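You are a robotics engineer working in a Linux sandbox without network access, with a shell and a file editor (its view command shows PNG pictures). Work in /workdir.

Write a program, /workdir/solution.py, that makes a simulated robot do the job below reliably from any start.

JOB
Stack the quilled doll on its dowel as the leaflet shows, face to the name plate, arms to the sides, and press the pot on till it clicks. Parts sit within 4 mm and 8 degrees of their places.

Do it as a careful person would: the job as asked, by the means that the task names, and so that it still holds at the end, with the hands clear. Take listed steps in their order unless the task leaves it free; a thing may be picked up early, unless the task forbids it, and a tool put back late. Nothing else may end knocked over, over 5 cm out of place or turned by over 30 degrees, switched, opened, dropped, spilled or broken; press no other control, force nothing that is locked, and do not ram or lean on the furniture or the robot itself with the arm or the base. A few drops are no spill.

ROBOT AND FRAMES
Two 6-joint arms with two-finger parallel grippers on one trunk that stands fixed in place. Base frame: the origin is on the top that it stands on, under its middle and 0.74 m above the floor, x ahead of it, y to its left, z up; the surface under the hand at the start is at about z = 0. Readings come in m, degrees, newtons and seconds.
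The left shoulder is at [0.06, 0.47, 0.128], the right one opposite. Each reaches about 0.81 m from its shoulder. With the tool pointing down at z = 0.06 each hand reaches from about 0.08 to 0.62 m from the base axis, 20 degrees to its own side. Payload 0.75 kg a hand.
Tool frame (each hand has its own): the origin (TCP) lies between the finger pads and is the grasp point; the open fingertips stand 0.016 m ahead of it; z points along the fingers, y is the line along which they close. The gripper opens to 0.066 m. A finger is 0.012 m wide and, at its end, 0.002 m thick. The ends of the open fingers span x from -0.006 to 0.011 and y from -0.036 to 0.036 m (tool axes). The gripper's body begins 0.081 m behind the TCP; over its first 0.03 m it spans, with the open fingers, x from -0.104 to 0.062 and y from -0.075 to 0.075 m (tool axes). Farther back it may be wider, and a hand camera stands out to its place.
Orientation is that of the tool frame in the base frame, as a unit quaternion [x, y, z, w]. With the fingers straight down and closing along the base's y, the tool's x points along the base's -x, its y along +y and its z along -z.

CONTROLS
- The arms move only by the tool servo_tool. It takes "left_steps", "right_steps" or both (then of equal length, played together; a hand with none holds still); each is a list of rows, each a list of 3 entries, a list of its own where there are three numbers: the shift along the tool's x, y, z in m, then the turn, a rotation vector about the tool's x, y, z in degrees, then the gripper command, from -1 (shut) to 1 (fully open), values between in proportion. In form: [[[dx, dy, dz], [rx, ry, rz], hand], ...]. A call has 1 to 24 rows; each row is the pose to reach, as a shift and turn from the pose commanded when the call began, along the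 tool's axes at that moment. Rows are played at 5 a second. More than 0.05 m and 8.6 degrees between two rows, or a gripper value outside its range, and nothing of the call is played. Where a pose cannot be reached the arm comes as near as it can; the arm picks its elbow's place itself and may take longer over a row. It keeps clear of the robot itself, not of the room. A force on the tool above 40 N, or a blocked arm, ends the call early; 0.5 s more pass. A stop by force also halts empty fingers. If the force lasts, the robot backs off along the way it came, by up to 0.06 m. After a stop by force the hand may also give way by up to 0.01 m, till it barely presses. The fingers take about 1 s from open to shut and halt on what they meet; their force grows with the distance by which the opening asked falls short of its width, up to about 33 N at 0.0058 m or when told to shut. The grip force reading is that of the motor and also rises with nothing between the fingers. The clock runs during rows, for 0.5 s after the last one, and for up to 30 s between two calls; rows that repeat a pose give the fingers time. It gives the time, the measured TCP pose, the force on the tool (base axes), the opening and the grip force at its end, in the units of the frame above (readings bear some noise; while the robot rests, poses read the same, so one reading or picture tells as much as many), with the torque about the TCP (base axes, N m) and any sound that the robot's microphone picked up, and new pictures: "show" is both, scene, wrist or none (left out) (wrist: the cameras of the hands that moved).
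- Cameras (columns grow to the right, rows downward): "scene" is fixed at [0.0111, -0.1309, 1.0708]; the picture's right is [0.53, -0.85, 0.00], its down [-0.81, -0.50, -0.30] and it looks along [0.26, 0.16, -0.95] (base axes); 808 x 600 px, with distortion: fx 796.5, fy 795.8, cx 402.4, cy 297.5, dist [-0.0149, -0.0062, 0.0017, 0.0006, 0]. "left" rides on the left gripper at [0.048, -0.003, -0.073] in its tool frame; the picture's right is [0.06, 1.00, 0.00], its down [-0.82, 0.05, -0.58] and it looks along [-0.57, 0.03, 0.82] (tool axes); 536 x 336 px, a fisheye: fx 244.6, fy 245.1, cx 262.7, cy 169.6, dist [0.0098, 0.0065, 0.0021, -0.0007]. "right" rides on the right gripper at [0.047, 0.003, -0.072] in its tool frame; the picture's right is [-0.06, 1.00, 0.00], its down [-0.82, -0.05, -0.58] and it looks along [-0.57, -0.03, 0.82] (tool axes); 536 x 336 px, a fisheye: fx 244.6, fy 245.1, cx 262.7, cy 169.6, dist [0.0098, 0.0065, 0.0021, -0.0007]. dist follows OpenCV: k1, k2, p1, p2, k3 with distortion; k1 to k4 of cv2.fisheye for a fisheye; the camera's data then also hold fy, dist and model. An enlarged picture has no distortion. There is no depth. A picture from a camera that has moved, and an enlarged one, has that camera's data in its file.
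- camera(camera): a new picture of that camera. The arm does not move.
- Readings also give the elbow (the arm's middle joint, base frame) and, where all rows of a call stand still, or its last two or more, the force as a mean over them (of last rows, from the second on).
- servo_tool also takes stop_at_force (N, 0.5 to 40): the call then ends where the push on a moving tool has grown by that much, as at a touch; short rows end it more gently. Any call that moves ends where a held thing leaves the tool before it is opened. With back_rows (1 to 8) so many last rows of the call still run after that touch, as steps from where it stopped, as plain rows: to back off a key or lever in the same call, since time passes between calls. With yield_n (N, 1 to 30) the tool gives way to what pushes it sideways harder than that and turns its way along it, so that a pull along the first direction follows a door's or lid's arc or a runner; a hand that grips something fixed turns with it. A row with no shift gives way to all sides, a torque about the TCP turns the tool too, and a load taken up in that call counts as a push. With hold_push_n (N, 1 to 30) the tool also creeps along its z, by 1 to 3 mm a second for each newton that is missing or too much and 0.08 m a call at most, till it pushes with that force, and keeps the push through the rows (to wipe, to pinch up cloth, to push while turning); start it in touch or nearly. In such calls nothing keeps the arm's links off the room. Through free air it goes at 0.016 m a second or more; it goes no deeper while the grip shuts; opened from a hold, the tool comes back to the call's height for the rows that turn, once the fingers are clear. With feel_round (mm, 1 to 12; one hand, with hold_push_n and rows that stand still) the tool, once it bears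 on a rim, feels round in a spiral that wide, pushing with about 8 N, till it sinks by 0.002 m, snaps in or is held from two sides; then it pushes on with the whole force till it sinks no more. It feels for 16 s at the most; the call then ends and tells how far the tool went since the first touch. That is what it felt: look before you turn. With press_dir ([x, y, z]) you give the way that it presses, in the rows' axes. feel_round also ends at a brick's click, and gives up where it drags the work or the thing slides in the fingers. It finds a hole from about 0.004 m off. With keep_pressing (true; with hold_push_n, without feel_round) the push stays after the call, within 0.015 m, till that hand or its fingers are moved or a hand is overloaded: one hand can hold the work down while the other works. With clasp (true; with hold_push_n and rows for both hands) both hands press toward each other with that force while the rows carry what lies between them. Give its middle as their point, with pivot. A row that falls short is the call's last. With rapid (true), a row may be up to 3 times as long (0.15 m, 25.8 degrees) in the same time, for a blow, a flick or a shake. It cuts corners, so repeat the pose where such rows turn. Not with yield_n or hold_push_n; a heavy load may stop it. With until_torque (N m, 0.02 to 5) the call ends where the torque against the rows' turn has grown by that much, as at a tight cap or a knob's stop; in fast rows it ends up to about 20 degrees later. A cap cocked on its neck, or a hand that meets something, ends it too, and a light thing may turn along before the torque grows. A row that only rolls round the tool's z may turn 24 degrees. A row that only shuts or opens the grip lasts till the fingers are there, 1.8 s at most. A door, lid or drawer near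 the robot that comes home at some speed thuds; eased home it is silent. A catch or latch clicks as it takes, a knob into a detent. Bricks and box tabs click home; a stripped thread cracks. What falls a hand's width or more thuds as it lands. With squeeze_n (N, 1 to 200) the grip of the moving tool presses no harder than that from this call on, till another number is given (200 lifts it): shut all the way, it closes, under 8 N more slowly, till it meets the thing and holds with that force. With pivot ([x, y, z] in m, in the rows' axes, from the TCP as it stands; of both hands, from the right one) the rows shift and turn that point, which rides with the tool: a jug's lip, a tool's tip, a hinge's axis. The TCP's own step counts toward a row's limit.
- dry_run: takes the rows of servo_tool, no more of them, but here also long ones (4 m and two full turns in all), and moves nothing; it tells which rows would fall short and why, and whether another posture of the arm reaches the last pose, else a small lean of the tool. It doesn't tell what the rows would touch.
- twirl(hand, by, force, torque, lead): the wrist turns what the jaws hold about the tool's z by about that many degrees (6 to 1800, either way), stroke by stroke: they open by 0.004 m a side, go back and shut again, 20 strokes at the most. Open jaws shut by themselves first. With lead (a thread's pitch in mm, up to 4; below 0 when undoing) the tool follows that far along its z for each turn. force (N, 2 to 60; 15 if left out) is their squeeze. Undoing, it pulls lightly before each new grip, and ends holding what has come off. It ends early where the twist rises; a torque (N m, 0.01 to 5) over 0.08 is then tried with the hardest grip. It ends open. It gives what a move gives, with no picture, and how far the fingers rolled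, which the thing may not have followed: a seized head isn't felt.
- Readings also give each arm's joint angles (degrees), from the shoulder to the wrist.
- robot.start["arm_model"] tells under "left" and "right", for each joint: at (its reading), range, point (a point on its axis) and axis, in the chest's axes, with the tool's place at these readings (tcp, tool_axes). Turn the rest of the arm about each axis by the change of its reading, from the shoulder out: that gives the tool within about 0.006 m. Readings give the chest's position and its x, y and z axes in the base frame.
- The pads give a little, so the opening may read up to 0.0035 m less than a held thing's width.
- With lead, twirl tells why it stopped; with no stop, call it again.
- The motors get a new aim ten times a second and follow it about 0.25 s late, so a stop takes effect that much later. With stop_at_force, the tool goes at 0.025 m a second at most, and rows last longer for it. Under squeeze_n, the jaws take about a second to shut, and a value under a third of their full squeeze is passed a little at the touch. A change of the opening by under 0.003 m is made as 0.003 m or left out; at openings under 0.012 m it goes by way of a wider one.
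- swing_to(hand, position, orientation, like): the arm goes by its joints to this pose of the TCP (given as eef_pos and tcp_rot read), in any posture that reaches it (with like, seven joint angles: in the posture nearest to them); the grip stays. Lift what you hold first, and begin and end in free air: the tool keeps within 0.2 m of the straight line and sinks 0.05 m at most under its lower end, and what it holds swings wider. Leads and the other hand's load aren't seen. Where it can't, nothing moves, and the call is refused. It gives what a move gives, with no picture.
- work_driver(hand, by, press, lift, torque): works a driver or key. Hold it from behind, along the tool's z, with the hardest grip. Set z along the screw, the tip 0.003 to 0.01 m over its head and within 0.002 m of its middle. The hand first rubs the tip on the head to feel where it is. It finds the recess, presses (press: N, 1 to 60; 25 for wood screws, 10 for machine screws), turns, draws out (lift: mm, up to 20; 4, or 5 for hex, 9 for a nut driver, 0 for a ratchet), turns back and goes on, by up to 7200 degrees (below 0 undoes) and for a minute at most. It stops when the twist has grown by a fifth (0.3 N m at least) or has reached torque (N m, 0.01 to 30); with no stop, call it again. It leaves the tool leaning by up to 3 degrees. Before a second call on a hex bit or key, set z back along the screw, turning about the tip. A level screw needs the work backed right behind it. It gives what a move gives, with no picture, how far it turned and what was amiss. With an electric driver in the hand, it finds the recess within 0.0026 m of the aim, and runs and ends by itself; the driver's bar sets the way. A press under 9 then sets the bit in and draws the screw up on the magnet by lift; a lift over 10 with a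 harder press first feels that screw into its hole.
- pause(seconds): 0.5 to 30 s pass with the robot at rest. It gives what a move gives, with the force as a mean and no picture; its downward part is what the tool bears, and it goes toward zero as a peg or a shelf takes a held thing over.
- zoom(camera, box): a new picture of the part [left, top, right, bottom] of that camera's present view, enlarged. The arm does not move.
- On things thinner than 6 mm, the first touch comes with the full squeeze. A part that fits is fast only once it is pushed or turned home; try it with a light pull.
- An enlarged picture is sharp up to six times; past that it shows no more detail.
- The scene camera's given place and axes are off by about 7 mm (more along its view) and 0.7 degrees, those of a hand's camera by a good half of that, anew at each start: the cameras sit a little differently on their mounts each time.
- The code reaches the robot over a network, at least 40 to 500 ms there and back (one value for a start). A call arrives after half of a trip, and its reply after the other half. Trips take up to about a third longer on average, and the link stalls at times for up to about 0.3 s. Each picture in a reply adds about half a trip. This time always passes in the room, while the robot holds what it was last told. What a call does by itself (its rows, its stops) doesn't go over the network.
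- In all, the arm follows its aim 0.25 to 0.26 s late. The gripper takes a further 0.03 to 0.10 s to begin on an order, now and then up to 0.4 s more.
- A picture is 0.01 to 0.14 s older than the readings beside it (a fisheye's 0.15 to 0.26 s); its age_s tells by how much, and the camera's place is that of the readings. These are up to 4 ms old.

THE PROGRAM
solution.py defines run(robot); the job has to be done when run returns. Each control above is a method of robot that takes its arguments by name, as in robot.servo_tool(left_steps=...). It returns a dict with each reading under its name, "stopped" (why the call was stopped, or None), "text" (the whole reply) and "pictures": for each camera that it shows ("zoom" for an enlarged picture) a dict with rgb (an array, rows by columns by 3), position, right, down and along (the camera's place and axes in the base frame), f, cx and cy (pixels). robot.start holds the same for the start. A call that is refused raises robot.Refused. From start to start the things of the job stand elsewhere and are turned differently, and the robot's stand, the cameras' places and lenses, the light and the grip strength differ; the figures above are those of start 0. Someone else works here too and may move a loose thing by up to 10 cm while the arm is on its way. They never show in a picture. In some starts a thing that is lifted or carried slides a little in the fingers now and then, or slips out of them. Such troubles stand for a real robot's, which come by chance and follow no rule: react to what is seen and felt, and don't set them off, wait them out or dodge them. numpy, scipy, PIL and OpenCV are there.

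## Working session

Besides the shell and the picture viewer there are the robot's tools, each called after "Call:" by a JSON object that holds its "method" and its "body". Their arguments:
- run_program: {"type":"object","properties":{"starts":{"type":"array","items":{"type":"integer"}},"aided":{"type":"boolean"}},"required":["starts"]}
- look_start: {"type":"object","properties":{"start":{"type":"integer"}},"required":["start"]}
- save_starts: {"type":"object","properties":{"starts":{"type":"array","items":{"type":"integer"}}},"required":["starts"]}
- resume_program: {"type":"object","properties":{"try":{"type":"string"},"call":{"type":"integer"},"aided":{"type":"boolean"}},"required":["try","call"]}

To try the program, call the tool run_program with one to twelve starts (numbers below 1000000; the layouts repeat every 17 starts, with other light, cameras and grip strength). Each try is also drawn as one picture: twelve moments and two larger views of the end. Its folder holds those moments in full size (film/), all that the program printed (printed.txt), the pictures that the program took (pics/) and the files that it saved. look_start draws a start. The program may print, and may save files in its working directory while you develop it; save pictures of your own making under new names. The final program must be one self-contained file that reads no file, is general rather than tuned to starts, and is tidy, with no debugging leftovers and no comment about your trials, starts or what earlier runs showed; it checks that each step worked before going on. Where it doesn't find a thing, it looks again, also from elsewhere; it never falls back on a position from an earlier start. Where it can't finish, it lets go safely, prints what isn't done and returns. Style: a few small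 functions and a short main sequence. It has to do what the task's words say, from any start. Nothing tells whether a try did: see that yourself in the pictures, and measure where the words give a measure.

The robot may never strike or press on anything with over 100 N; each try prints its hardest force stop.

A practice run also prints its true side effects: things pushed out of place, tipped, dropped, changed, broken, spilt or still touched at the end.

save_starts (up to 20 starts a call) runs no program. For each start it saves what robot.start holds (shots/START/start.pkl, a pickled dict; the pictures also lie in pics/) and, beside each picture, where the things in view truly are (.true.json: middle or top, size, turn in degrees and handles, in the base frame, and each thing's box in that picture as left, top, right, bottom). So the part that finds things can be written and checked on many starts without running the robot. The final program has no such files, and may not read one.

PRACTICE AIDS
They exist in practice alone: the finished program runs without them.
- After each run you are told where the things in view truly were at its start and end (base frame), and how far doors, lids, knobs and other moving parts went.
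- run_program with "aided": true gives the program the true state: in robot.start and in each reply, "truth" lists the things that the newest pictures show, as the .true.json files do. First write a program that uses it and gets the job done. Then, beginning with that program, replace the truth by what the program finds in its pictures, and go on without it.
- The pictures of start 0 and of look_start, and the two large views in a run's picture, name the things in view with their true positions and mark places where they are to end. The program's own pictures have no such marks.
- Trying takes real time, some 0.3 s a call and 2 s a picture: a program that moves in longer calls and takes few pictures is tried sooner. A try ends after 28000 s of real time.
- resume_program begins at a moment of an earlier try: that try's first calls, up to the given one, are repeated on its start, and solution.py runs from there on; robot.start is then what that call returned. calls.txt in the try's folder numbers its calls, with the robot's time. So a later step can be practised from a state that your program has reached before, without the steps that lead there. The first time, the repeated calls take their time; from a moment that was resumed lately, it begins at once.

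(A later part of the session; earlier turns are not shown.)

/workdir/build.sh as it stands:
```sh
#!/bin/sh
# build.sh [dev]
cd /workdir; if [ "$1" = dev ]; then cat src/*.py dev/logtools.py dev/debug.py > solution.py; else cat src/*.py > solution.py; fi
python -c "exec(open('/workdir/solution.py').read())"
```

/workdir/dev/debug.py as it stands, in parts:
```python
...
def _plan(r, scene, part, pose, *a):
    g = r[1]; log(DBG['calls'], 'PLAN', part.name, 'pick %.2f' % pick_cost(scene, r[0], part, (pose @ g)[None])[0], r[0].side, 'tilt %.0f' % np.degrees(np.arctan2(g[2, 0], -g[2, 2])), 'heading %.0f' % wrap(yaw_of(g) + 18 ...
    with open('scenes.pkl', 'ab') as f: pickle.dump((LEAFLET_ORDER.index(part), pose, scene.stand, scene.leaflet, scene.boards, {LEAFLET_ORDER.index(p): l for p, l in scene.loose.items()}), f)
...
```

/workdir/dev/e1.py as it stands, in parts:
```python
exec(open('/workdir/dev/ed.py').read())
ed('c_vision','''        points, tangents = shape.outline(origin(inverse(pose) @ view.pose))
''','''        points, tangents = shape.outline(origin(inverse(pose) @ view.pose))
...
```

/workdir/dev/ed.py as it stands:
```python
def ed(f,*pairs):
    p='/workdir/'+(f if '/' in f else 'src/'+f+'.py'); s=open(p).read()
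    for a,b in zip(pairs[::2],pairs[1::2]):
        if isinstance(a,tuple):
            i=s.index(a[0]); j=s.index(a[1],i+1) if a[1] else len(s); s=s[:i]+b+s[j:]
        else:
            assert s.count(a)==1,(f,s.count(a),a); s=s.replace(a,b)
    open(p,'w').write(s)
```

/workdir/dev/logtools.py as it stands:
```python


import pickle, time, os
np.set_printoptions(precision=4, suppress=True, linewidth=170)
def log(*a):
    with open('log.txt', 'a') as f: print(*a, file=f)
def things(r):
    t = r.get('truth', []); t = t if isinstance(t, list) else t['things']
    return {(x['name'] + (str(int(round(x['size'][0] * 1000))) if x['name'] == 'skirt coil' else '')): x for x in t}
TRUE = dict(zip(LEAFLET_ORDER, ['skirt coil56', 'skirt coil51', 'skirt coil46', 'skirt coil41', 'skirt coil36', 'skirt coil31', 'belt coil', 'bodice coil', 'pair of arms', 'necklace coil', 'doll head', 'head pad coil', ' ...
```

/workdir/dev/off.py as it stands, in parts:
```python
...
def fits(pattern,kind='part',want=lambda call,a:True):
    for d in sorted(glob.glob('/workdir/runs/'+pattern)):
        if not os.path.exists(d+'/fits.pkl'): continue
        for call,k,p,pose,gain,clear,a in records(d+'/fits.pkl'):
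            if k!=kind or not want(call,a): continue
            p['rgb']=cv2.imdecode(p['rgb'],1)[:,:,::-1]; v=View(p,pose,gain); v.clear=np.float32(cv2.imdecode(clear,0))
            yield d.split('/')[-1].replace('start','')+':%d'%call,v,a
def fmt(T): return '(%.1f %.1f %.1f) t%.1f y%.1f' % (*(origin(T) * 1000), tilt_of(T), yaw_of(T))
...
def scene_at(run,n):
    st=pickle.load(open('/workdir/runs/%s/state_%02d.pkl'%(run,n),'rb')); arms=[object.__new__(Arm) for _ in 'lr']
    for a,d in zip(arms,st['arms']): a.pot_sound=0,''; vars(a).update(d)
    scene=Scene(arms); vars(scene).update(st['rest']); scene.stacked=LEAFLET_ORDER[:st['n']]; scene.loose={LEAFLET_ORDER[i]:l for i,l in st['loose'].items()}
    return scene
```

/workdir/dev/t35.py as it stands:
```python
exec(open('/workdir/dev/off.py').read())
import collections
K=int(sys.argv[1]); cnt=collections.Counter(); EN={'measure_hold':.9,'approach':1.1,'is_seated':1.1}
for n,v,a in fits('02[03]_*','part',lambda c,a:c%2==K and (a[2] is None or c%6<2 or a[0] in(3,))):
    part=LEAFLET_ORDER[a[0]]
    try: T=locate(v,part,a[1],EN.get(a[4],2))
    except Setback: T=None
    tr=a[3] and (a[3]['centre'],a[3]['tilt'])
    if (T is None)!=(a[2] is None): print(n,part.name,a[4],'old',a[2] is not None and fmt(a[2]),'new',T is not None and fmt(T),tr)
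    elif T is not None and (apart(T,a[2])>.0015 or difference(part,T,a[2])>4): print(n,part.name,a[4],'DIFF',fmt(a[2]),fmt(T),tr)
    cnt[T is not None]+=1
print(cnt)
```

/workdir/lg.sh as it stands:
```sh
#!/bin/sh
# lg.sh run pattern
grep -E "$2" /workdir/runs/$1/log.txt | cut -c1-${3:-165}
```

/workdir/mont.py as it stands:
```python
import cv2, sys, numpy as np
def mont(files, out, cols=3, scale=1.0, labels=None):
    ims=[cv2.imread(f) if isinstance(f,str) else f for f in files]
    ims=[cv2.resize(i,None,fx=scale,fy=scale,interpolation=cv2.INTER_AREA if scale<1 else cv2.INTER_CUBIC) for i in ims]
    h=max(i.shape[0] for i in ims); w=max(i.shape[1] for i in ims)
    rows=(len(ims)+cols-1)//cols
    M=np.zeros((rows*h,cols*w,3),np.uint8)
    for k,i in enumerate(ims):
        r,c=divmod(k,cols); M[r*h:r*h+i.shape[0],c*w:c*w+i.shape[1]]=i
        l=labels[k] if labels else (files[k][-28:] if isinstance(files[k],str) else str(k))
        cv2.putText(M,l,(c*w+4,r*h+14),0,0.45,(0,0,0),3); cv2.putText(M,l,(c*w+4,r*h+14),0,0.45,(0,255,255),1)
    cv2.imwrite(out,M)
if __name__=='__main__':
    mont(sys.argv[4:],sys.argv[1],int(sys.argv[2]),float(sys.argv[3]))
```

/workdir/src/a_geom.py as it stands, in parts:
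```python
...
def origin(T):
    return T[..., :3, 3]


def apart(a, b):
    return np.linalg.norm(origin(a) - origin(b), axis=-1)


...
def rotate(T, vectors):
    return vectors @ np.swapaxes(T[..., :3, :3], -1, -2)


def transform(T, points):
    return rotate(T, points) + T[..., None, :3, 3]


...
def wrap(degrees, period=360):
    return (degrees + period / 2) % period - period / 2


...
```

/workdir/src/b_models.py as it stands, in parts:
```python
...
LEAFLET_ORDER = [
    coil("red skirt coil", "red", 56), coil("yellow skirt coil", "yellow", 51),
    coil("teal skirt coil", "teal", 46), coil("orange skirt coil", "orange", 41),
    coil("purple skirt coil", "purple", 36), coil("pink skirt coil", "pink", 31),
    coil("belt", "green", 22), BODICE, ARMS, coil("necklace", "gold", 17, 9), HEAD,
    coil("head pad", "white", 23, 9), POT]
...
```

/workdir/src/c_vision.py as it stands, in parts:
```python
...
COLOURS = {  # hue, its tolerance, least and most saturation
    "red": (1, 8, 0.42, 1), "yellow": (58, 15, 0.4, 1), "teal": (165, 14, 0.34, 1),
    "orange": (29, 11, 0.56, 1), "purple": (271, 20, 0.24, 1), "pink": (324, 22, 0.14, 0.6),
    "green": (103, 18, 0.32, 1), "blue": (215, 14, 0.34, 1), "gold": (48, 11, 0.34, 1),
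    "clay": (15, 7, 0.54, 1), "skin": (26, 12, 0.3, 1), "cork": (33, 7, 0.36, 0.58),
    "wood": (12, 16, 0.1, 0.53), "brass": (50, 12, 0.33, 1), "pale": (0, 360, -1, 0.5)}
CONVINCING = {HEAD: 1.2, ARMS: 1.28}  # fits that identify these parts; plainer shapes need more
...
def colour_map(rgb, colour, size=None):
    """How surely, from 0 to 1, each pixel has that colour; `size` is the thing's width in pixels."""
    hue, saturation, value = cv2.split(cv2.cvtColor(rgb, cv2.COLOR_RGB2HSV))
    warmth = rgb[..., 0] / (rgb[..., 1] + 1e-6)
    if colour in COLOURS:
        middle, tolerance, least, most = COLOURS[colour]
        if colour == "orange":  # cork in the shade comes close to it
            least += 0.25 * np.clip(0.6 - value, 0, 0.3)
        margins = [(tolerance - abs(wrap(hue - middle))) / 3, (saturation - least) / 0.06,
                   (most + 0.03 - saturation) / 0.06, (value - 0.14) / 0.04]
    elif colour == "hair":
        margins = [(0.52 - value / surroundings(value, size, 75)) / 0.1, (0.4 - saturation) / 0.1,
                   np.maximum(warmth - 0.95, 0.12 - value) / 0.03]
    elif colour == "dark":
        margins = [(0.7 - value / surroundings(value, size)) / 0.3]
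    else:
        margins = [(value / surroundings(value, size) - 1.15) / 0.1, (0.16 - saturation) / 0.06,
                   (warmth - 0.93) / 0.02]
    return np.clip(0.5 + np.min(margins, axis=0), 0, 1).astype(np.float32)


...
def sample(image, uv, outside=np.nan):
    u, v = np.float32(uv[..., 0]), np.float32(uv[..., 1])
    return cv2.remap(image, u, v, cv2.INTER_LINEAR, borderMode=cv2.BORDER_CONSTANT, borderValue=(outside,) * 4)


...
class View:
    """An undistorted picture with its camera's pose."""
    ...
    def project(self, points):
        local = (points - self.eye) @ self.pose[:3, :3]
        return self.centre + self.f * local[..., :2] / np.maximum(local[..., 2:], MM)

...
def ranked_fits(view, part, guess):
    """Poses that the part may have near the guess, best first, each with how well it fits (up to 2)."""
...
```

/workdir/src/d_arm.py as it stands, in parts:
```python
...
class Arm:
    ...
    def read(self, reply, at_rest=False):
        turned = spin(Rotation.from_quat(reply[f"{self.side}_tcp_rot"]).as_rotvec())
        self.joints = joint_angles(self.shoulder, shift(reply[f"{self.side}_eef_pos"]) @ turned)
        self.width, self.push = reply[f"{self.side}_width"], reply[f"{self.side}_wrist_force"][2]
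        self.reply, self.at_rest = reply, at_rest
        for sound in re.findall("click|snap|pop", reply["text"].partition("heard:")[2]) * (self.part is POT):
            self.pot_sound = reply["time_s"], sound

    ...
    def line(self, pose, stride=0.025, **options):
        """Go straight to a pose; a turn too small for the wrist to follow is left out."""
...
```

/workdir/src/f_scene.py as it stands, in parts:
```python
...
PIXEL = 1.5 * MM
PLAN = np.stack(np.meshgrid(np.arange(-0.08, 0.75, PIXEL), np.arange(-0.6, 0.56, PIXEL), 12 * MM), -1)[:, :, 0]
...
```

```bash
cd /workdir && cat > dev/t38.py <<'E'
exec(open('/workdir/dev/off.py').read())
O,C=[],[]
for n,v,a in fits('0[12][9036]_*','part',lambda c,a:len(a)>4 and a[2] is not None and a[4] in('examine','approach')):
    hsv=cv2.cvtColor(v.rgb,cv2.COLOR_RGB2HSV)
    part=LEAFLET_ORDER[a[0]]
    if a[0]==3:
        P=transform(a[2],part.points); N=rotate(a[2],part.normals); m=N[:,2]>.7
        O.append(np.nanmedian(sample(hsv,v.project(P[m])[None])[0],0))
    elif a[0] not in (8,10,12):
        m=(abs(hsv[...,0]-34)<8)&(hsv[...,1]>.35)&(hsv[...,1]<.6)&(v.clear>0)
        if m.mean()>.3: C.append(np.percentile(hsv[m],[50,90],axis=0).ravel())
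O,C=np.array(O),np.array(C)
im=np.full((500,500,3),255,np.uint8)
for k in range(1,12):
    cv2.line(im,(k*50,0),(k*50,500),(220,220,220)); cv2.line(im,(0,k*50),(500,k*50),(220,220,220))
P=lambda v,s:(int((v-.2)*500),int((.85-s)*1000))
for c in C: cv2.circle(im,P(c[2],c[1]),2,(255,0,0),-1)
for o in O: cv2.circle(im,P(o[2],o[1]),3,(0,100,255),-1)
cv2.imwrite('v/a.png',im); print(len(O),len(C),np.percentile(C,[1,50,99,100],axis=0).round(2)); print(O[np.argsort(O[:,1])[:8]].round(2))
E
python dev/t38.py
```

```text
73 315 [[32.31  0.46  0.31 33.56  0.48  0.38]
 [33.06  0.48  0.51 34.66  0.5   0.59]
 [35.04  0.52  0.64 36.3   0.56  0.68]
 [35.55  0.54  0.65 36.84  0.57  0.69]]
[[32.74  0.56  0.85]
 [33.17  0.56  0.8 ]
 [28.75  0.59  0.84]
 [28.88  0.59  0.87]
 [28.14  0.61  0.8 ]
 [29.89  0.61  0.74]
 [29.71  0.62  0.82]
 [29.27  0.62  0.91]]
```

View /workdir/v/a.png

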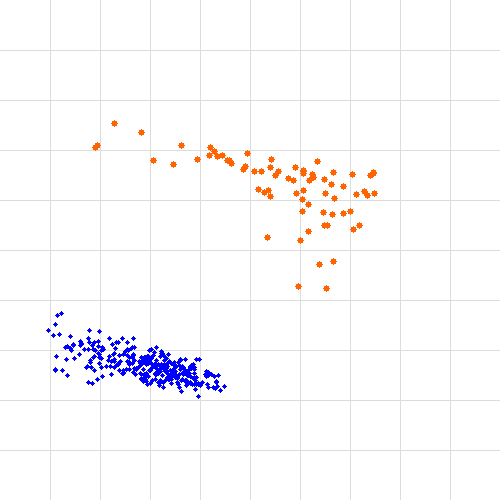

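```bash
cd /workdir && ls shots | tr '\n' ' '; cat > dev/t39.py <<'E'
exec(open('/workdir/dev/off.py').read())
import collections
R=collections.defaultdict(list)
for f in sorted(glob.glob('runs/0[12][9036]_*/o_*_plan.jpg')):
    run=f.split('/')[1]
    if int(f.split('/o_')[1][:4])>110 or not os.path.exists(f'runs/{run}/state_00.pkl'): continue
    rgb=np.ascontiguousarray(np.float32(cv2.imread(f)[:,:,::-1]/255))
    if rgb.shape[:2]!=PLAN.shape[:2]: continue
    hsv=cv2.cvtColor(rgb,cv2.COLOR_RGB2HSV); sc=scene_at(run,0)
    for p,l in sc.loose.items():
        if not l: continue
        c=origin(l[0]); u,v=int((c[0]+.08)/PIXEL),int((c[1]+.6)/PIXEL); r=int(p.radius/PIXEL*.6)
        R[p.colour].append((*np.median(hsv[v-r:v+r+1,u-r:u+r+1].reshape(-1,3),0),run))
    R['gain'].append((*[255*a.gain[0] for a in sc.arms],0,run))
for c,l in R.items():
    A=np.array([x[:3] for x in l],float); m=COLOURS.get(c,(0,))[0]
    if c!='gain': A[:,0]=wrap(A[:,0]-m)
    print(c,COLOURS.get(c),'H',np.sort(A[:,0])[[0,1,-2,-1]].round(2),'S',np.sort(A[:,1])[[0,1,-2,-1]].round(2),'108:',[np.round(x[:3],2) for x in l if '108' in x[3]])
E
python dev/t39.py
```

```text
0 1 10 11 12 13 14 15 16 2 3 4 5 6 7 8 9 red (1, 8, 0.42, 1) H [0.05 0.09 0.68 0.68] S [0.56 0.56 0.59 0.59] 108: [array([1.68, 0.58, 0.69], dtype=float32)]
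yellow (58, 15, 0.4, 1) H [-4.61 -4.36  7.81  9.02] S [0.43 0.43 0.64 0.65] 108: [array([67.02,  0.43,  0.85], dtype=float32)]
teal (165, 14, 0.34, 1) H [-1.3 -0.6  0.6  0.6] S [0.57 0.57 0.58 0.58] 108: [array([165.42,   0.57,   0.71], dtype=float32)]
orange (29, 11, 0.56, 1) H [-11.2   -1.5    2.28   3.14] S [0.57 0.57 0.67 0.67] 108: [array([17.8 ,  0.64,  0.48], dtype=float32)]
purple (271, 20, 0.24, 1) H [-1.   -0.52  1.81  2.13] S [0.39 0.39 0.41 0.42] 108: [array([270.48,   0.39,   0.68], dtype=float32)]
pink (324, 22, 0.14, 0.6) H [-17.57  -9.52   1.71 174.46] S [0.1  0.16 0.27 0.27] 108: [array([318.  ,   0.23,   0.76], dtype=float32)]
green (103, 18, 0.32, 1) H [-3.87 -1.9   1.17  1.35] S [0.46 0.46 0.5  0.51] 108: [array([101.6 ,   0.49,   0.66], dtype=float32)]
blue (215, 14, 0.34, 1) H [-70.29 -63.     0.84   1.16] S [0.09 0.1  0.63 0.65] 108: [array([215.29,   0.56,   0.45], dtype=float32), array([214.64,   0.56,   0.68], dtype=float32)]
gold (48, 11, 0.34, 1) H [-3.33 -3.33  0.8   3.2 ] S [0.45 0.48 0.58 0.58] 108: [array([47.69,  0.52,  0.61], dtype=float32)]
hair None H [ 25.71  25.71  29.3  147.27] S [0.11 0.21 0.51 0.53] 108: [array([28.33,  0.4 ,  0.36], dtype=float32)]
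white None H [ 60.    70.91 158.18 160.  ] S [0.03 0.03 0.06 0.07] 108: [array([158.18,   0.06,   0.78], dtype=float32)]
clay (15, 7, 0.54, 1) H [-0.    0.16  2.47  2.47] S [0.63 0.64 0.67 0.67] 108: [array([17.47,  0.65,  0.49], dtype=float32)]
gain None H [0.75 0.76 1.   1.01] S [0.73 0.78 1.09 1.11] 108: [array([0.89, 0.8 , 0.  ])]
```

```bash
cd /workdir && python - <<'E'
exec(open('/workdir/dev/ed.py').read())
ed('c_vision','''        if colour == "orange":  # cork in the shade comes close to it
            least += 0.25 * np.clip(0.6 - value, 0, 0.3)
''','''        if colour == "orange":  # it pales in bright light, and cork in the shade comes close to it
            least += np.interp(value, [0.3, 0.66, 0.78], [0.075, -0.015, -0.14])
''','"yellow": (58, 15, 0.4, 1)','"yellow": (60, 17, 0.28, 1)')
E
cat > dev/t40.py <<'E'
exec(open('/workdir/dev/off.py').read())
import collections
K=int(sys.argv[1]); TOP=float(sys.argv[2]); cnt=collections.Counter(); EN={'measure_hold':.9,'approach':1.1,'is_seated':1.1}
only=[int(x) for x in sys.argv[3].split(',')] if len(sys.argv)>3 else range(13)
for n,v,a in fits('02[36]_*','part',lambda c,a:c%2==K and a[2] is not None and a[4] in('examine',) and a[0] in only and c<200):
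    part=LEAFLET_ORDER[a[0]]; k=max(255*v.gain[0]/TOP,1); p=dict(v.picture); p['rgb']=np.uint8(np.clip(p['rgb']*k,0,255))
    w=View(p,v.pose,v.gain/k); w.clear=v.clear
    fit,T=ranked_fits(w,part,a[1])[0]
    ok=fit>CONVINCING.get(part,1.38) and apart(T,a[2])<.003
    if not ok: print(n,part.name,round(fit,2),fmt(T),fmt(a[2]))
    cnt[part.name,ok]+=1
print(cnt)
E
nproc; (timeout 550 python dev/t40.py 0 0.68 > v/l0.txt 2>&1 & timeout 550 python dev/t40.py 1 0.68 > v/l1.txt 2>&1; wait); cat v/l0.txt v/l1.txt | cut -c1-600
```

```text
2
023_31:132 orange skirt coil 1.32 (288.7 -58.4 8.3) t0.2 y-5.9 (289.1 -58.2 7.6) t0.3 y0.0
023_40:134 orange skirt coil 1.36 (33.4 195.2 5.5) t0.3 y11.2 (33.5 195.2 5.3) t0.3 y-0.0
023_48:134 orange skirt coil 1.27 (288.7 -59.4 8.3) t0.3 y-4.8 (289.1 -59.3 7.6) t0.6 y0.0
023_65:132 orange skirt coil 1.28 (289.2 -58.9 7.8) t0.2 y-102.3 (289.5 -58.8 7.2) t0.5 y0.0
Counter({('head', np.True_): 9, ('head pad', np.True_): 6, ('pair of arms', np.True_): 6, ('bodice', np.True_): 5, ('orange skirt coil', np.False_): 4, ('necklace', np.True_): 4, ('belt', np.True_): 3, ('pink skirt coil', np.True_): 2, ('yellow skirt coil', np.True_): 2, ('red skirt coil', np.True_): 2, ('teal skirt coil', np.True_): 2, ('purple skirt coil', np.True_): 1, ('orange skirt coil', np.True_): 1})
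Counter({('pot', np.True_): 8, ('head', np.True_): 7, ('purple skirt coil', np.True_): 7, ('pink skirt coil', np.True_): 6, ('teal skirt coil', np.True_): 6, ('yellow skirt coil', np.True_): 6, ('red skirt coil', np.True_): 6, ('bodice', np.True_): 5, ('belt', np.True_): 5, ('necklace', np.True_): 4, ('head pad', np.True_): 2, ('pair of arms', np.True_): 2, ('orange skirt coil', np.True_): 1})
```

```bash
cd /workdir && python - <<'E'
exec(open('/workdir/dev/ed.py').read())
ed('c_vision','"orange": (29, 11, 0.56, 1)','"orange": (33, 13, 0.56, 1)')
E
(timeout 550 python dev/t40.py 0 0.68 3 > v/l0.txt 2>&1 & timeout 550 python dev/t40.py 1 0.68 3 > v/l1.txt 2>&1; wait); cat v/l0.txt v/l1.txt | cut -c1-300
(timeout 500 python dev/t35.py 0 > v/l0.txt 2>&1 & timeout 500 python dev/t35.py 1 > v/l1.txt 2>&1; wait); cat v/l0.txt v/l1.txt | cut -c1-200
```

```text
Counter({('orange skirt coil', np.True_): 5})
Counter({('orange skirt coil', np.True_): 1})
020_17:134 orange skirt coil examine old False new (385.3 68.5 12.3) t0.5 y0.0 ([0.386, 0.066, 0.013], 0)
020_25:528 necklace measure_hold DIFF (229.6 -24.3 173.3) t0.6 y-111.7 (229.7 -24.1 173.5) t4.9 y-111.8 ([0.229, -0.022, 0.174], 1)
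020_31:618 head is_seated old (148.7 -29.4 135.4) t124.2 y-27.9 new False ([0.305, -0.05, 0.013], 114)
020_4:474 bodice is_seated DIFF (188.5 -24.2 107.0) t0.6 y177.5 (188.1 -24.2 107.0) t5.0 y177.6 ([0.189, -0.026, 0.104], 0)
023_22:130 orange skirt coil examine old False new (286.8 174.5 12.1) t0.5 y0.0 ([0.285, 0.176, 0.013], 0)
023_22:132 orange skirt coil examine old False new (286.7 174.6 12.4) t0.5 y0.0 ([0.285, 0.176, 0.013], 0)
023_22:134 orange skirt coil examine old False new (286.7 174.6 12.3) t0.6 y0.0 ([0.285, 0.176, 0.013], 0)
023_22:146 orange skirt coil examine old False new (286.0 175.0 12.1) t0.8 y0.0 ([0.285, 0.176, 0.013], 0)
023_22:394 orange skirt coil examine old False new (291.9 -36.8 71.4) t91.1 y175.8 ([0.292, -0.035, 0.074], 90)
023_31:692 head pad measure_hold old False new (346.7 -296.8 52.8) t2.9 y-1.1 ([0.344, -0.296, 0.051], 3)
Counter({True: 279, False: 42})
020_27:97 head examine old False new (468.7 -209.6 18.1) t1.3 y-160.0 ([0.472, -0.209, 0.013], 0)
020_31:637 head examine DIFF (310.3 -48.3 16.5) t110.7 y-91.0 (312.1 -48.7 12.7) t113.6 y-102.8 ([0.305, -0.05, 0.013], 114)
020_31:709 head is_seated old (208.2 -30.2 160.7) t132.6 y28.5 new False ([0.305, -0.05, 0.013], 114)
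023_22:143 orange skirt coil examine old False new (285.9 174.7 12.6) t0.4 y0.0 ([0.285, 0.176, 0.013], 0)
023_22:145 orange skirt coil examine old False new (286.0 174.7 12.5) t0.5 y0.0 ([0.285, 0.176, 0.013], 0)
023_22:389 orange skirt coil is_seated old (292.1 -35.1 72.4) t89.8 y175.7 new False ([0.292, -0.035, 0.074], 90)
023_22:425 orange skirt coil is_seated old (292.5 -34.8 72.1) t89.8 y175.7 new False ([0.292, -0.035, 0.074], 90)
023_31:695 head pad measure_hold old False new (347.2 -296.3 53.2) t2.7 y-1.1 ([0.344, -0.295, 0.052], 3)
Counter({True: 280, False: 44})
```

```bash
cd /workdir && cat src/a_geom.py; cat src/e_calib.py
```

```text
"""Stack the quilled doll on its dowel and press the pot on.

The hand cameras first calibrate both arms on the cork boards and map the table. Each part is
then found by fitting its shape to enlarged pictures, gripped, measured again in the fingers,
guided down the dowel and checked on its seat. Poses are 4 x 4 matrices; lengths are in metres.
"""
import re
from contextlib import suppress
from functools import cached_property
from itertools import combinations, cycle

import cv2
import numpy as np
from scipy.ndimage import percentile_filter
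from scipy.optimize import least_squares
from scipy.spatial.distance import cdist
from scipy.spatial.transform import Rotation

MM = 0.001
UP = np.array([0.0, 0.0, 1.0])
DIRECTIONS = Rotation.from_euler("yz", np.c_[np.arccos(np.linspace(-1, 1, 150)), 2.4 * np.arange(150)]).apply(UP)


class Setback(Exception):
    """A step did not work and may be tried again."""


# ---------------------------------------------------------------- geometry

def unit(v):
    return v / np.maximum(np.linalg.norm(v, axis=-1, keepdims=True), 1e-12)


def shift(p):
    """Pure translation(s)."""
    p = np.asarray(p, float)
    T = np.tile(np.eye(4), p.shape[:-1] + (1, 1))
    T[..., :3, 3] = p
    return T


def spin(rotvec):
    """Pure rotation(s) by a rotation vector in radians."""
    T = shift(np.zeros(np.shape(rotvec)))
    R = Rotation.from_rotvec(np.reshape(rotvec, (-1, 3))).as_matrix()
    T[..., :3, :3] = R.reshape(T.shape[:-2] + (3, 3))
    return T


def turn(axis, degrees):
    return spin(np.multiply.outer(np.radians(degrees), np.eye(3)["xyz".index(axis)]))


def inverse(T):
    return np.linalg.inv(T)


def origin(T):
    return T[..., :3, 3]


def apart(a, b):
    return np.linalg.norm(origin(a) - origin(b), axis=-1)


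def raised(T, height):
    return shift(np.multiply.outer(height, UP)) @ T


def moved_to(T, p):
    return shift(p - origin(T)) @ T


def rotate(T, vectors):
    return vectors @ np.swapaxes(T[..., :3, :3], -1, -2)


def transform(T, points):
    return rotate(T, points) + T[..., None, :3, 3]


def rotvec_of(T):
    R = Rotation.from_matrix(T[..., :3, :3].reshape(-1, 3, 3))
    return R.as_rotvec().reshape(T.shape[:-2] + (3,))


def angle_of(T):
    return np.degrees(np.linalg.norm(rotvec_of(T), axis=-1))


def tilt_of(T):
    return np.degrees(np.arccos(np.clip(T[..., 2, 2], -1, 1)))


def yaw_of(T):
    return np.degrees(np.arctan2(-T[..., 0, 1], T[..., 1, 1]))


def wrap(degrees, period=360):
    return (degrees + period / 2) % period - period / 2


def grid(*axes):
    """All combinations of the given values, one to a row."""
    return np.stack(np.meshgrid(*axes, indexing="ij"), -1).reshape(-1, len(axes)).astype(float)


# ---------------------------------------------------------------- calibration

BOARD_TOP = 8 * MM
TIP_CORNERS = np.array([(6.2 * MM, -OPEN / 2, 16 * MM), (6.2 * MM, OPEN / 2, 16 * MM)])


def fingertip_rays(arm, views):
    """Lines of sight to the corners of the open fingertips, which stay dark in every view."""
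    light = np.percentile([view.picture["rgb"][..., 1] for view in views], 80, axis=0)
    dark = cv2.resize(light, None, fx=4, fy=4) < 0.62 * np.percentile(light, 65)
    dark = cv2.morphologyEx(np.uint8(dark), cv2.MORPH_OPEN, np.ones((3, 3)))
    borders = cv2.findContours(dark, cv2.RETR_EXTERNAL, cv2.CHAIN_APPROX_NONE)[0]
    rays = views[0].own_rays((np.vstack([b for b in borders if cv2.contourArea(b) > dark.size / 80])[:, 0] - 1.5) / 4)
    x, y, z = rotate(arm.stated_mount, rays).T
    return rays[[np.argmax((x - 0.5 * abs(y)) / z - 9 * (y * side < 0)) for side in (-1, 1)]]


def cork_mask(view):
    cork = np.uint8(colour_map(cv2.blur(view.rgb, (5, 5)), "cork") > 0.3)
    return cv2.erode(cv2.morphologyEx(cork, cv2.MORPH_OPEN, np.ones((21, 21))), np.ones((7, 7)))


def cork_specks(view):
    """Pixels and descriptions of the specks in the cork."""
    finder = cv2.SIFT_create(1200, contrastThreshold=0.004)
    specks, looks = finder.detectAndCompute(view.picture["rgb"][..., 0].copy(), cork_mask(view))
    return np.reshape([speck.pt for speck in specks], (-1, 2)) - 0.25, looks


def cork_matches(views):
    """Specks that show in two views: the numbers of the views, and the rays in their cameras."""
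    uv, looks = zip(*map(cork_specks, views))
    numbers, rays = [], []
    for a, b in combinations([i for i in range(len(views)) if len(uv[i]) > 20], 2):
        near = cdist(views[a].on_level(uv[a], BOARD_TOP), views[b].on_level(uv[b], BOARD_TOP)) < 0.08
        rivals = cv2.BFMatcher().knnMatch(looks[a], looks[b], 2, mask=np.uint8(near))
        pairs = np.array([(uv[a][m[0].queryIdx], uv[b][m[0].trainIdx])
                          for m in rivals if len(m) == 2 and m[0].distance < 0.8 * m[1].distance])
        if len(pairs) >= 12:
            pairs = pairs[cv2.findHomography(pairs[:, 0], pairs[:, 1], cv2.RANSAC, 1.2)[1].ravel() > 0]
        if len(pairs) >= 12:
            pairs = pairs[::len(pairs) // 30 + 1]
            numbers += [(a, b)] * len(pairs)
            rays.append(np.stack([views[a].own_rays(pairs[:, 0]), views[b].own_rays(pairs[:, 1])], 1))
    if len(rays) < len(views) / 2:
        raise Setback("too little of the cork boards is in view to calibrate the arms")
    return np.array(numbers), np.vstack(rays)


def calibrate(table_views, finger_views):
    """Set the joint offsets and camera mounts for which all views agree; both are given by arm."""
    arms = list(table_views)
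    numbers, rays = cork_matches([view for arm in arms for view in table_views[arm]])
    tips = {arm: fingertip_rays(arm, finger_views[arm]) for arm in arms}
    stated = {arm: np.array([camera_pose(view.picture) for view in table_views[arm]]) for arm in arms}

    def misfit(errors):
        for arm, error in zip(arms, errors.reshape(2, -1)):
            arm.offsets = error[:6] * [1.5, 1.5, 1.5, 3, 3, 3]
            arm.mount = arm.stated_mount @ shift(error[6:9] * [3, 3, 7] * MM) @ spin(0.005 * error[9:12])
            arm.tool = shift(1.5 * MM * error[12:])
        cameras = np.vstack([arm.true_camera(stated[arm]) for arm in arms])[numbers]
        eye, ray = origin(cameras), rotate(cameras, rays[..., None, :])[..., 0, :]
        specks = eye + ray * (BOARD_TOP - eye[..., 2:]) / ray[..., 2:]
        corners = np.ravel([unit(transform(inverse(arm.mount), TIP_CORNERS)) - tips[arm] for arm in arms])
        return np.r_[np.diff(specks[..., :2], axis=1).ravel() / MM, np.tile(np.r_[corners * 400, errors / 2], 20)]

    rough = least_squares(misfit, np.zeros(30), loss="soft_l1", max_nfev=30).x
    if np.median(abs(misfit(least_squares(misfit, rough, loss="cauchy", max_nfev=15).x))) > 1:
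        misfit(np.zeros(30))
        raise Setback("the pictures of the cork boards do not agree")
```

```bash
cd /workdir && cat runs/025_start114/printed.txt | cut -c1-250; grep -n -i "stop" runs/025_start114/calls.txt | head -5 | cut -c1-300; sed -n 1,3p runs/025_start114/calls.txt | cut -c1-300; cat dev/t32.py | cut -c1-250
```

```text
Setback: the right arm stopped in row 9 (right hand): the force on the tool passed its limit at 41 N (the readings are from after the stop); the commanded pose is now the measured one.
1 3.5 s servo_tool
2 6.4 s servo_tool
3 8.3 s servo_tool
exec(open('/workdir/dev/off.py').read())
import collections
n=0
for d in sorted(glob.glob('/workdir/runs/01[789]_*')+glob.glob('/workdir/runs/020_*')):
    run=d.split('/')[-1]
    if not os.path.exists(d+'/state_00.pkl') or not os.path.exists(d+'/scenes.pkl'): continue
    sc=scene_at(run,0); seen=set(); worst=[]
    for a in sc.arms: a.joints=a.joints_for(a.home)
    for i,pose,stand,leaflet,boards,loose in list(records(d+'/scenes.pkl'))[::-1]:
        if i in seen: continue
        seen.add(i); part=LEAFLET_ORDER[i]; sc.stand,sc.leaflet,sc.boards=stand,leaflet,boards; sc.stacked=LEAFLET_ORDER[:i]; sc.loose={LEAFLET_ORDER[k]:l for k,l in loose.items()}
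        try: arm,g=plan_grip(sc,part,pose)
        except Setback: print(run,part.name,'NONE'); continue
        c=threading_cost(sc,arm,part,sc.seat(part)@turn('z',np.arange(0,360,part.period or 10))@g)[0].min(); p=pick_cost(sc,arm,part,(pose@g)[None])[0]; n+=1
        if c>2.2 or p>1.6 or abs(g[2,1])>.05: print(run,part.name,'pick %.1f thread %.1f'%(p,c),fmt(pose),arm.joints_for(pose@g).round())
print(n)
```

```bash
cd /workdir && python - <<'E'
import re
def load(r): return [(float(l.split()[1]),l.split()[3]) for l in open(f'runs/{r}/calls.txt') if l[0].isdigit()]
for r in('025_start114','026_start114'):
    L=load(r); s=''.join({'servo_tool':'s','pause':'','zoom':'Z'}.get(k,'?') for t,k in L)
    s=re.sub('s+',lambda m:str(len(m.group())),s); print(r,len(L),L[-1][0]); print(s.replace('Z','.'))
E
grep -v -E "^[0-9]+ [0-9.]+ s (servo_tool|pause|zoom)$" runs/025_start114/calls.txt | head; ls runs/025_start114/pics | wc -l; ls runs/025_start114/pics | tail -3; ./lg.sh 026_start114 'STATE|PLAN' 130
```

```text
025_start114 667 1135.0
3...1...1...1...1...1...1...1...2...1...1...1...1...1...1...1...2.1.2.1.2.2.1...2.1.2.2.2.1.1.1.3..4.6..3..3..1..3..2.5.8.1.5..1..2.5.12.2.5..2..2.5.8.2.6..2..2.5.9.2.6..1..2.5.9.3.6..2..2.5.9.4..1.2.6..2..1.5.8.1.7..1..1.5.8.1.6..2..2.5.6.1.6..2..1.5.6.3.7..2..1.5.5.1.2.6..1..1.5.4.1.6..1..1.5.8.2
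026_start114 666 1108.9
3...1...1...1...1...1...1...1...2...1...1...1...1...1...1...1...2.1.2.1.2.2.1...2.1.2.2.2.1.1.1.3..4.5..3..1.5.12.1.5..1..2.6.12.2.6..2..2.8.8.2.5..2..2.5.3..1..2.6.9.2.7..1..1.5.8.3.6..2..2.5.9.3.6..2..1.5.8.1.6..1..1.5.8.1.6..2..1.5.6.1.7..1..1.5.6.2.7..2..1.5.5.1.2.6..1..1.5.4.1.6..1..1.5.8.2
368
711_zoom.png
721_zoom.json
721_zoom.png
144 STATE 0
144 PLAN red skirt coil pick 0.70 left tilt 42 heading 10 [-112.   19.  120.   37.   73.   35.]
188 STATE 1
188 PLAN yellow skirt coil pick 0.05 left tilt 49 heading -140 [-61.  18. 119. -52.  49. -64.]
229 STATE 2
229 PLAN teal skirt coil pick 0.70 left tilt 42 heading -150 [-14.  17. 124. -28.  76. -28.]
271 STATE 3
271 PLAN orange skirt coil pick 0.70 left tilt 42 heading 60 [-101.   15.  127.   13.   80.   11.]
332 STATE 4
332 PLAN purple skirt coil pick 0.71 right tilt 42 heading 120 [ 41.  29. 103.  54.  53.  63.]
370 STATE 5
370 PLAN pink skirt coil pick 0.70 left tilt 42 heading 10 [-74.  23. 110.  54.  58.  60.]
411 STATE 6
411 PLAN belt pick 0.70 right tilt 42 heading -20 [ 89.  18. 120. -45.  64. -46.]
450 STATE 7
450 PLAN bodice pick 0.01 right tilt 28 heading 130 [ 39.  24. 101.  32.  59.  68.]
486 STATE 8
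486 PLAN pair of arms pick 0.15 right tilt 14 heading 60 [  4.   9. 133.  53.  50.  29.]
521 STATE 9
521 PLAN necklace pick 0.95 right tilt 28 heading -120 [ 61.  -2. 144.  -0.  64.  -2.]
556 STATE 10
556 PLAN head pick 0.10 right tilt 14 heading -10 [ 64.  43.  63. -15.  70. -97.]
595 STATE 11
595 PLAN head pad pick 0.83 right tilt 35 heading 100 [26. 30. 96. 44. 51. 75.]
628 STATE 12
628 PLAN pot pick 0.04 right tilt 21 heading -160 [ 50.  16. 112.  10.  70.  22.]
```

```bash
cd /workdir && python - <<'E'
import re
L=[l.split() for l in open('runs/025_start114/calls.txt') if l[0].isdigit()]
s=''.join({'servo_tool':'s','pause':'p','zoom':'Z'}[l[3]] for l in L)
i=s.index('s'*9+'pZ'+'ssss'+'pZZ'); print([' '.join(l) for l in L[i+9:i+20]])
E
cat resume.sh; cat > solution.py <<'E'
def run(robot):
    print(robot.start["text"][:1500])
    robot.camera(camera="scene")
    robot.camera(camera="right")
E
```

```text
['399 695.0 s pause', '400 695.2 s zoom', '401 704.2 s servo_tool', '402 706.9 s servo_tool', '403 712.8 s servo_tool', '404 714.4 s servo_tool', '405 715.6 s pause', '406 715.8 s zoom', '407 716.9 s zoom', '408 722.2 s servo_tool', '409 723.4 s pause']
#!/bin/sh
# resume.sh RUN N [extra calls]: dev build that goes on from state N of that run; prints the call number
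cd /workdir; ./build.sh dev; python - "$@" <<'PY'
import sys,pickle
b=open('/workdir/runs/%s/state_%02d.pkl'%(sys.argv[1],int(sys.argv[2])),'rb').read(); c=pickle.loads(b)['calls']
open('/workdir/solution.py','a').write('\nRESUME = %r\nMAXCALLS = %d\n'%(b,c+int(sys.argv[3]) if len(sys.argv)>3 else 1500)); print('call',c)
PY
```

Call:
{"method": "resume_program", "body": {"try": "025_start114", "call": 402, "aided": true}}

```text
start 114: the program ran to its end; ended at 708 s after 2 calls; force stops 1, the hardest at 41 N; side effects: none; picture: runs/027_start114/film.png
truly, at the start (base frame, m): doll stand middle [0.187, -0.045, 0.09], turned -93.0 degrees; skirt coil middle [0.06, 0.168, 0.005], turned -118.0 degrees; skirt coil middle [0.131, 0.067, 0.01], turned 40.0 degrees; skirt coil middle [0.258, 0.318, 0.005], turned -13.0 degrees; skirt coil middle [0.062, 0.278, 0.005], turned 123.0 degrees; skirt coil middle [0.308, -0.069, 0.005], turned -57.0 degrees; skirt coil middle [0.302, 0.119, 0.013], turned 22.0 degrees; belt coil middle [0.209, -0.165, 0.013], turned 109.0 degrees; bodice coil middle [0.329, -0.13, 0.018], turned -83.0 degrees; pair of arms middle [0.345, -0.318, 0.022], turned 144.0 degrees; necklace coil middle [0.129, -0.353, 0.005], turned -57.0 degrees; doll head middle [0.35, -0.001, 0.013], turned 84.0 degrees; head pad coil middle [0.443, -0.158, 0.005], turned -84.0 degrees; water pot middle [0.24, -0.21, 0.024], turned -90.0 degrees; doll leaflet middle [0.493, 0.114, 0.133], turned -90.0 degrees; board of skirt coils middle [0.259, 0.141, 0.004], turned -94.0 degrees
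truly, at the end (base frame, m): doll stand middle [0.188, -0.047, 0.09], turned -93.0 degrees; skirt coil middle [0.188, -0.047, 0.029], turned 98.0 degrees; skirt coil middle [0.187, -0.047, 0.039], turned 56.0 degrees; skirt coil middle [0.188, -0.047, 0.049], turned 3.0 degrees; skirt coil middle [0.188, -0.047, 0.059], turned -69.0 degrees; skirt coil middle [0.187, -0.047, 0.069], turned -28.0 degrees; skirt coil middle [0.188, -0.047, 0.079], turned -124.0 degrees; belt coil middle [0.209, -0.165, 0.013], turned 109.0 degrees; bodice coil middle [0.329, -0.13, 0.018], turned -83.0 degrees; pair of arms middle [0.345, -0.318, 0.022], turned 144.0 degrees; necklace coil middle [0.129, -0.353, 0.005], turned -57.0 degrees; doll head middle [0.35, -0.001, 0.013], turned 84.0 degrees; head pad coil middle [0.443, -0.158, 0.005], turned -84.0 degrees; water pot middle [0.24, -0.21, 0.024], turned -90.0 degrees; board of skirt coils middle [0.259, 0.141, 0.004], turned -94.0 degrees; board of doll parts middle [0.24, -0.21, 0.004], turned -90.0 degrees
time_s: 706.9
left_eef_pos: [0.2631, 0.4282, 0.2521]
left_tcp_rot: [-0.015, 1.0, 0.0, -0.001]
left_wrist_force: [-0.4, 0.6, -0.9]
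left_moment: [-0.09, -0.09, -0.02]
left_width: 0.066
left_gripper_force: 0.0
left_joint angles: [11.6, -28.4, 0.0, 112.4, 0.0, 96.2, 13.2]
left_elbow: [-0.0279, 0.4881, 0.4201]
right_eef_pos: [0.357, -0.4002, 0.3406]
right_tcp_rot: [-0.019, 0.992, 0.026, 0.119]
right_wrist_force: [7.3, 3.5, 6.7]
right_moment: [-0.07, 0.09, -0.05]
right_width: 0.0659
right_gripper_force: 0.1
right_joint angles: [13.1, -16.0, 0.0, 86.2, 0.2, 95.8, 10.9]
right_elbow: [0.035, -0.4759, 0.433]
right joints allow a turn about the tool's z of: [160.0, -180.0]
chest position: [-0.0, 0.0001, 0.128]
chest axes: [[1.0, 0.0001, 0.0], [-0.0001, 1.0, 0.0], [0.0, 0.0, 1.0]]
stops so far: 1, the hardest at 41 N
stopped in row 9 (right hand): the force on the tool passed its limit at 41 N (the readings are from after the stop); the commanded pose is now the measured one
```

```bash
cd /workdir && ./build.sh >/dev/null; ls runs/027_start114/pics runs/027_start114/film; python mont.py v/a.png 2 1 runs/027_start114/pics/*.png
```

```text
runs/027_start114/film:
00_0s.png
01_25s.png
02_60s.png
03_81s.png
04_116s.png
05_146s.png
06_234s.png
07_299s.png
08_380s.png
09_472s.png
10_647s.png
11_708s.png

runs/027_start114/pics:
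451_scene.json
451_scene.png
452_right.json
452_right.png
```

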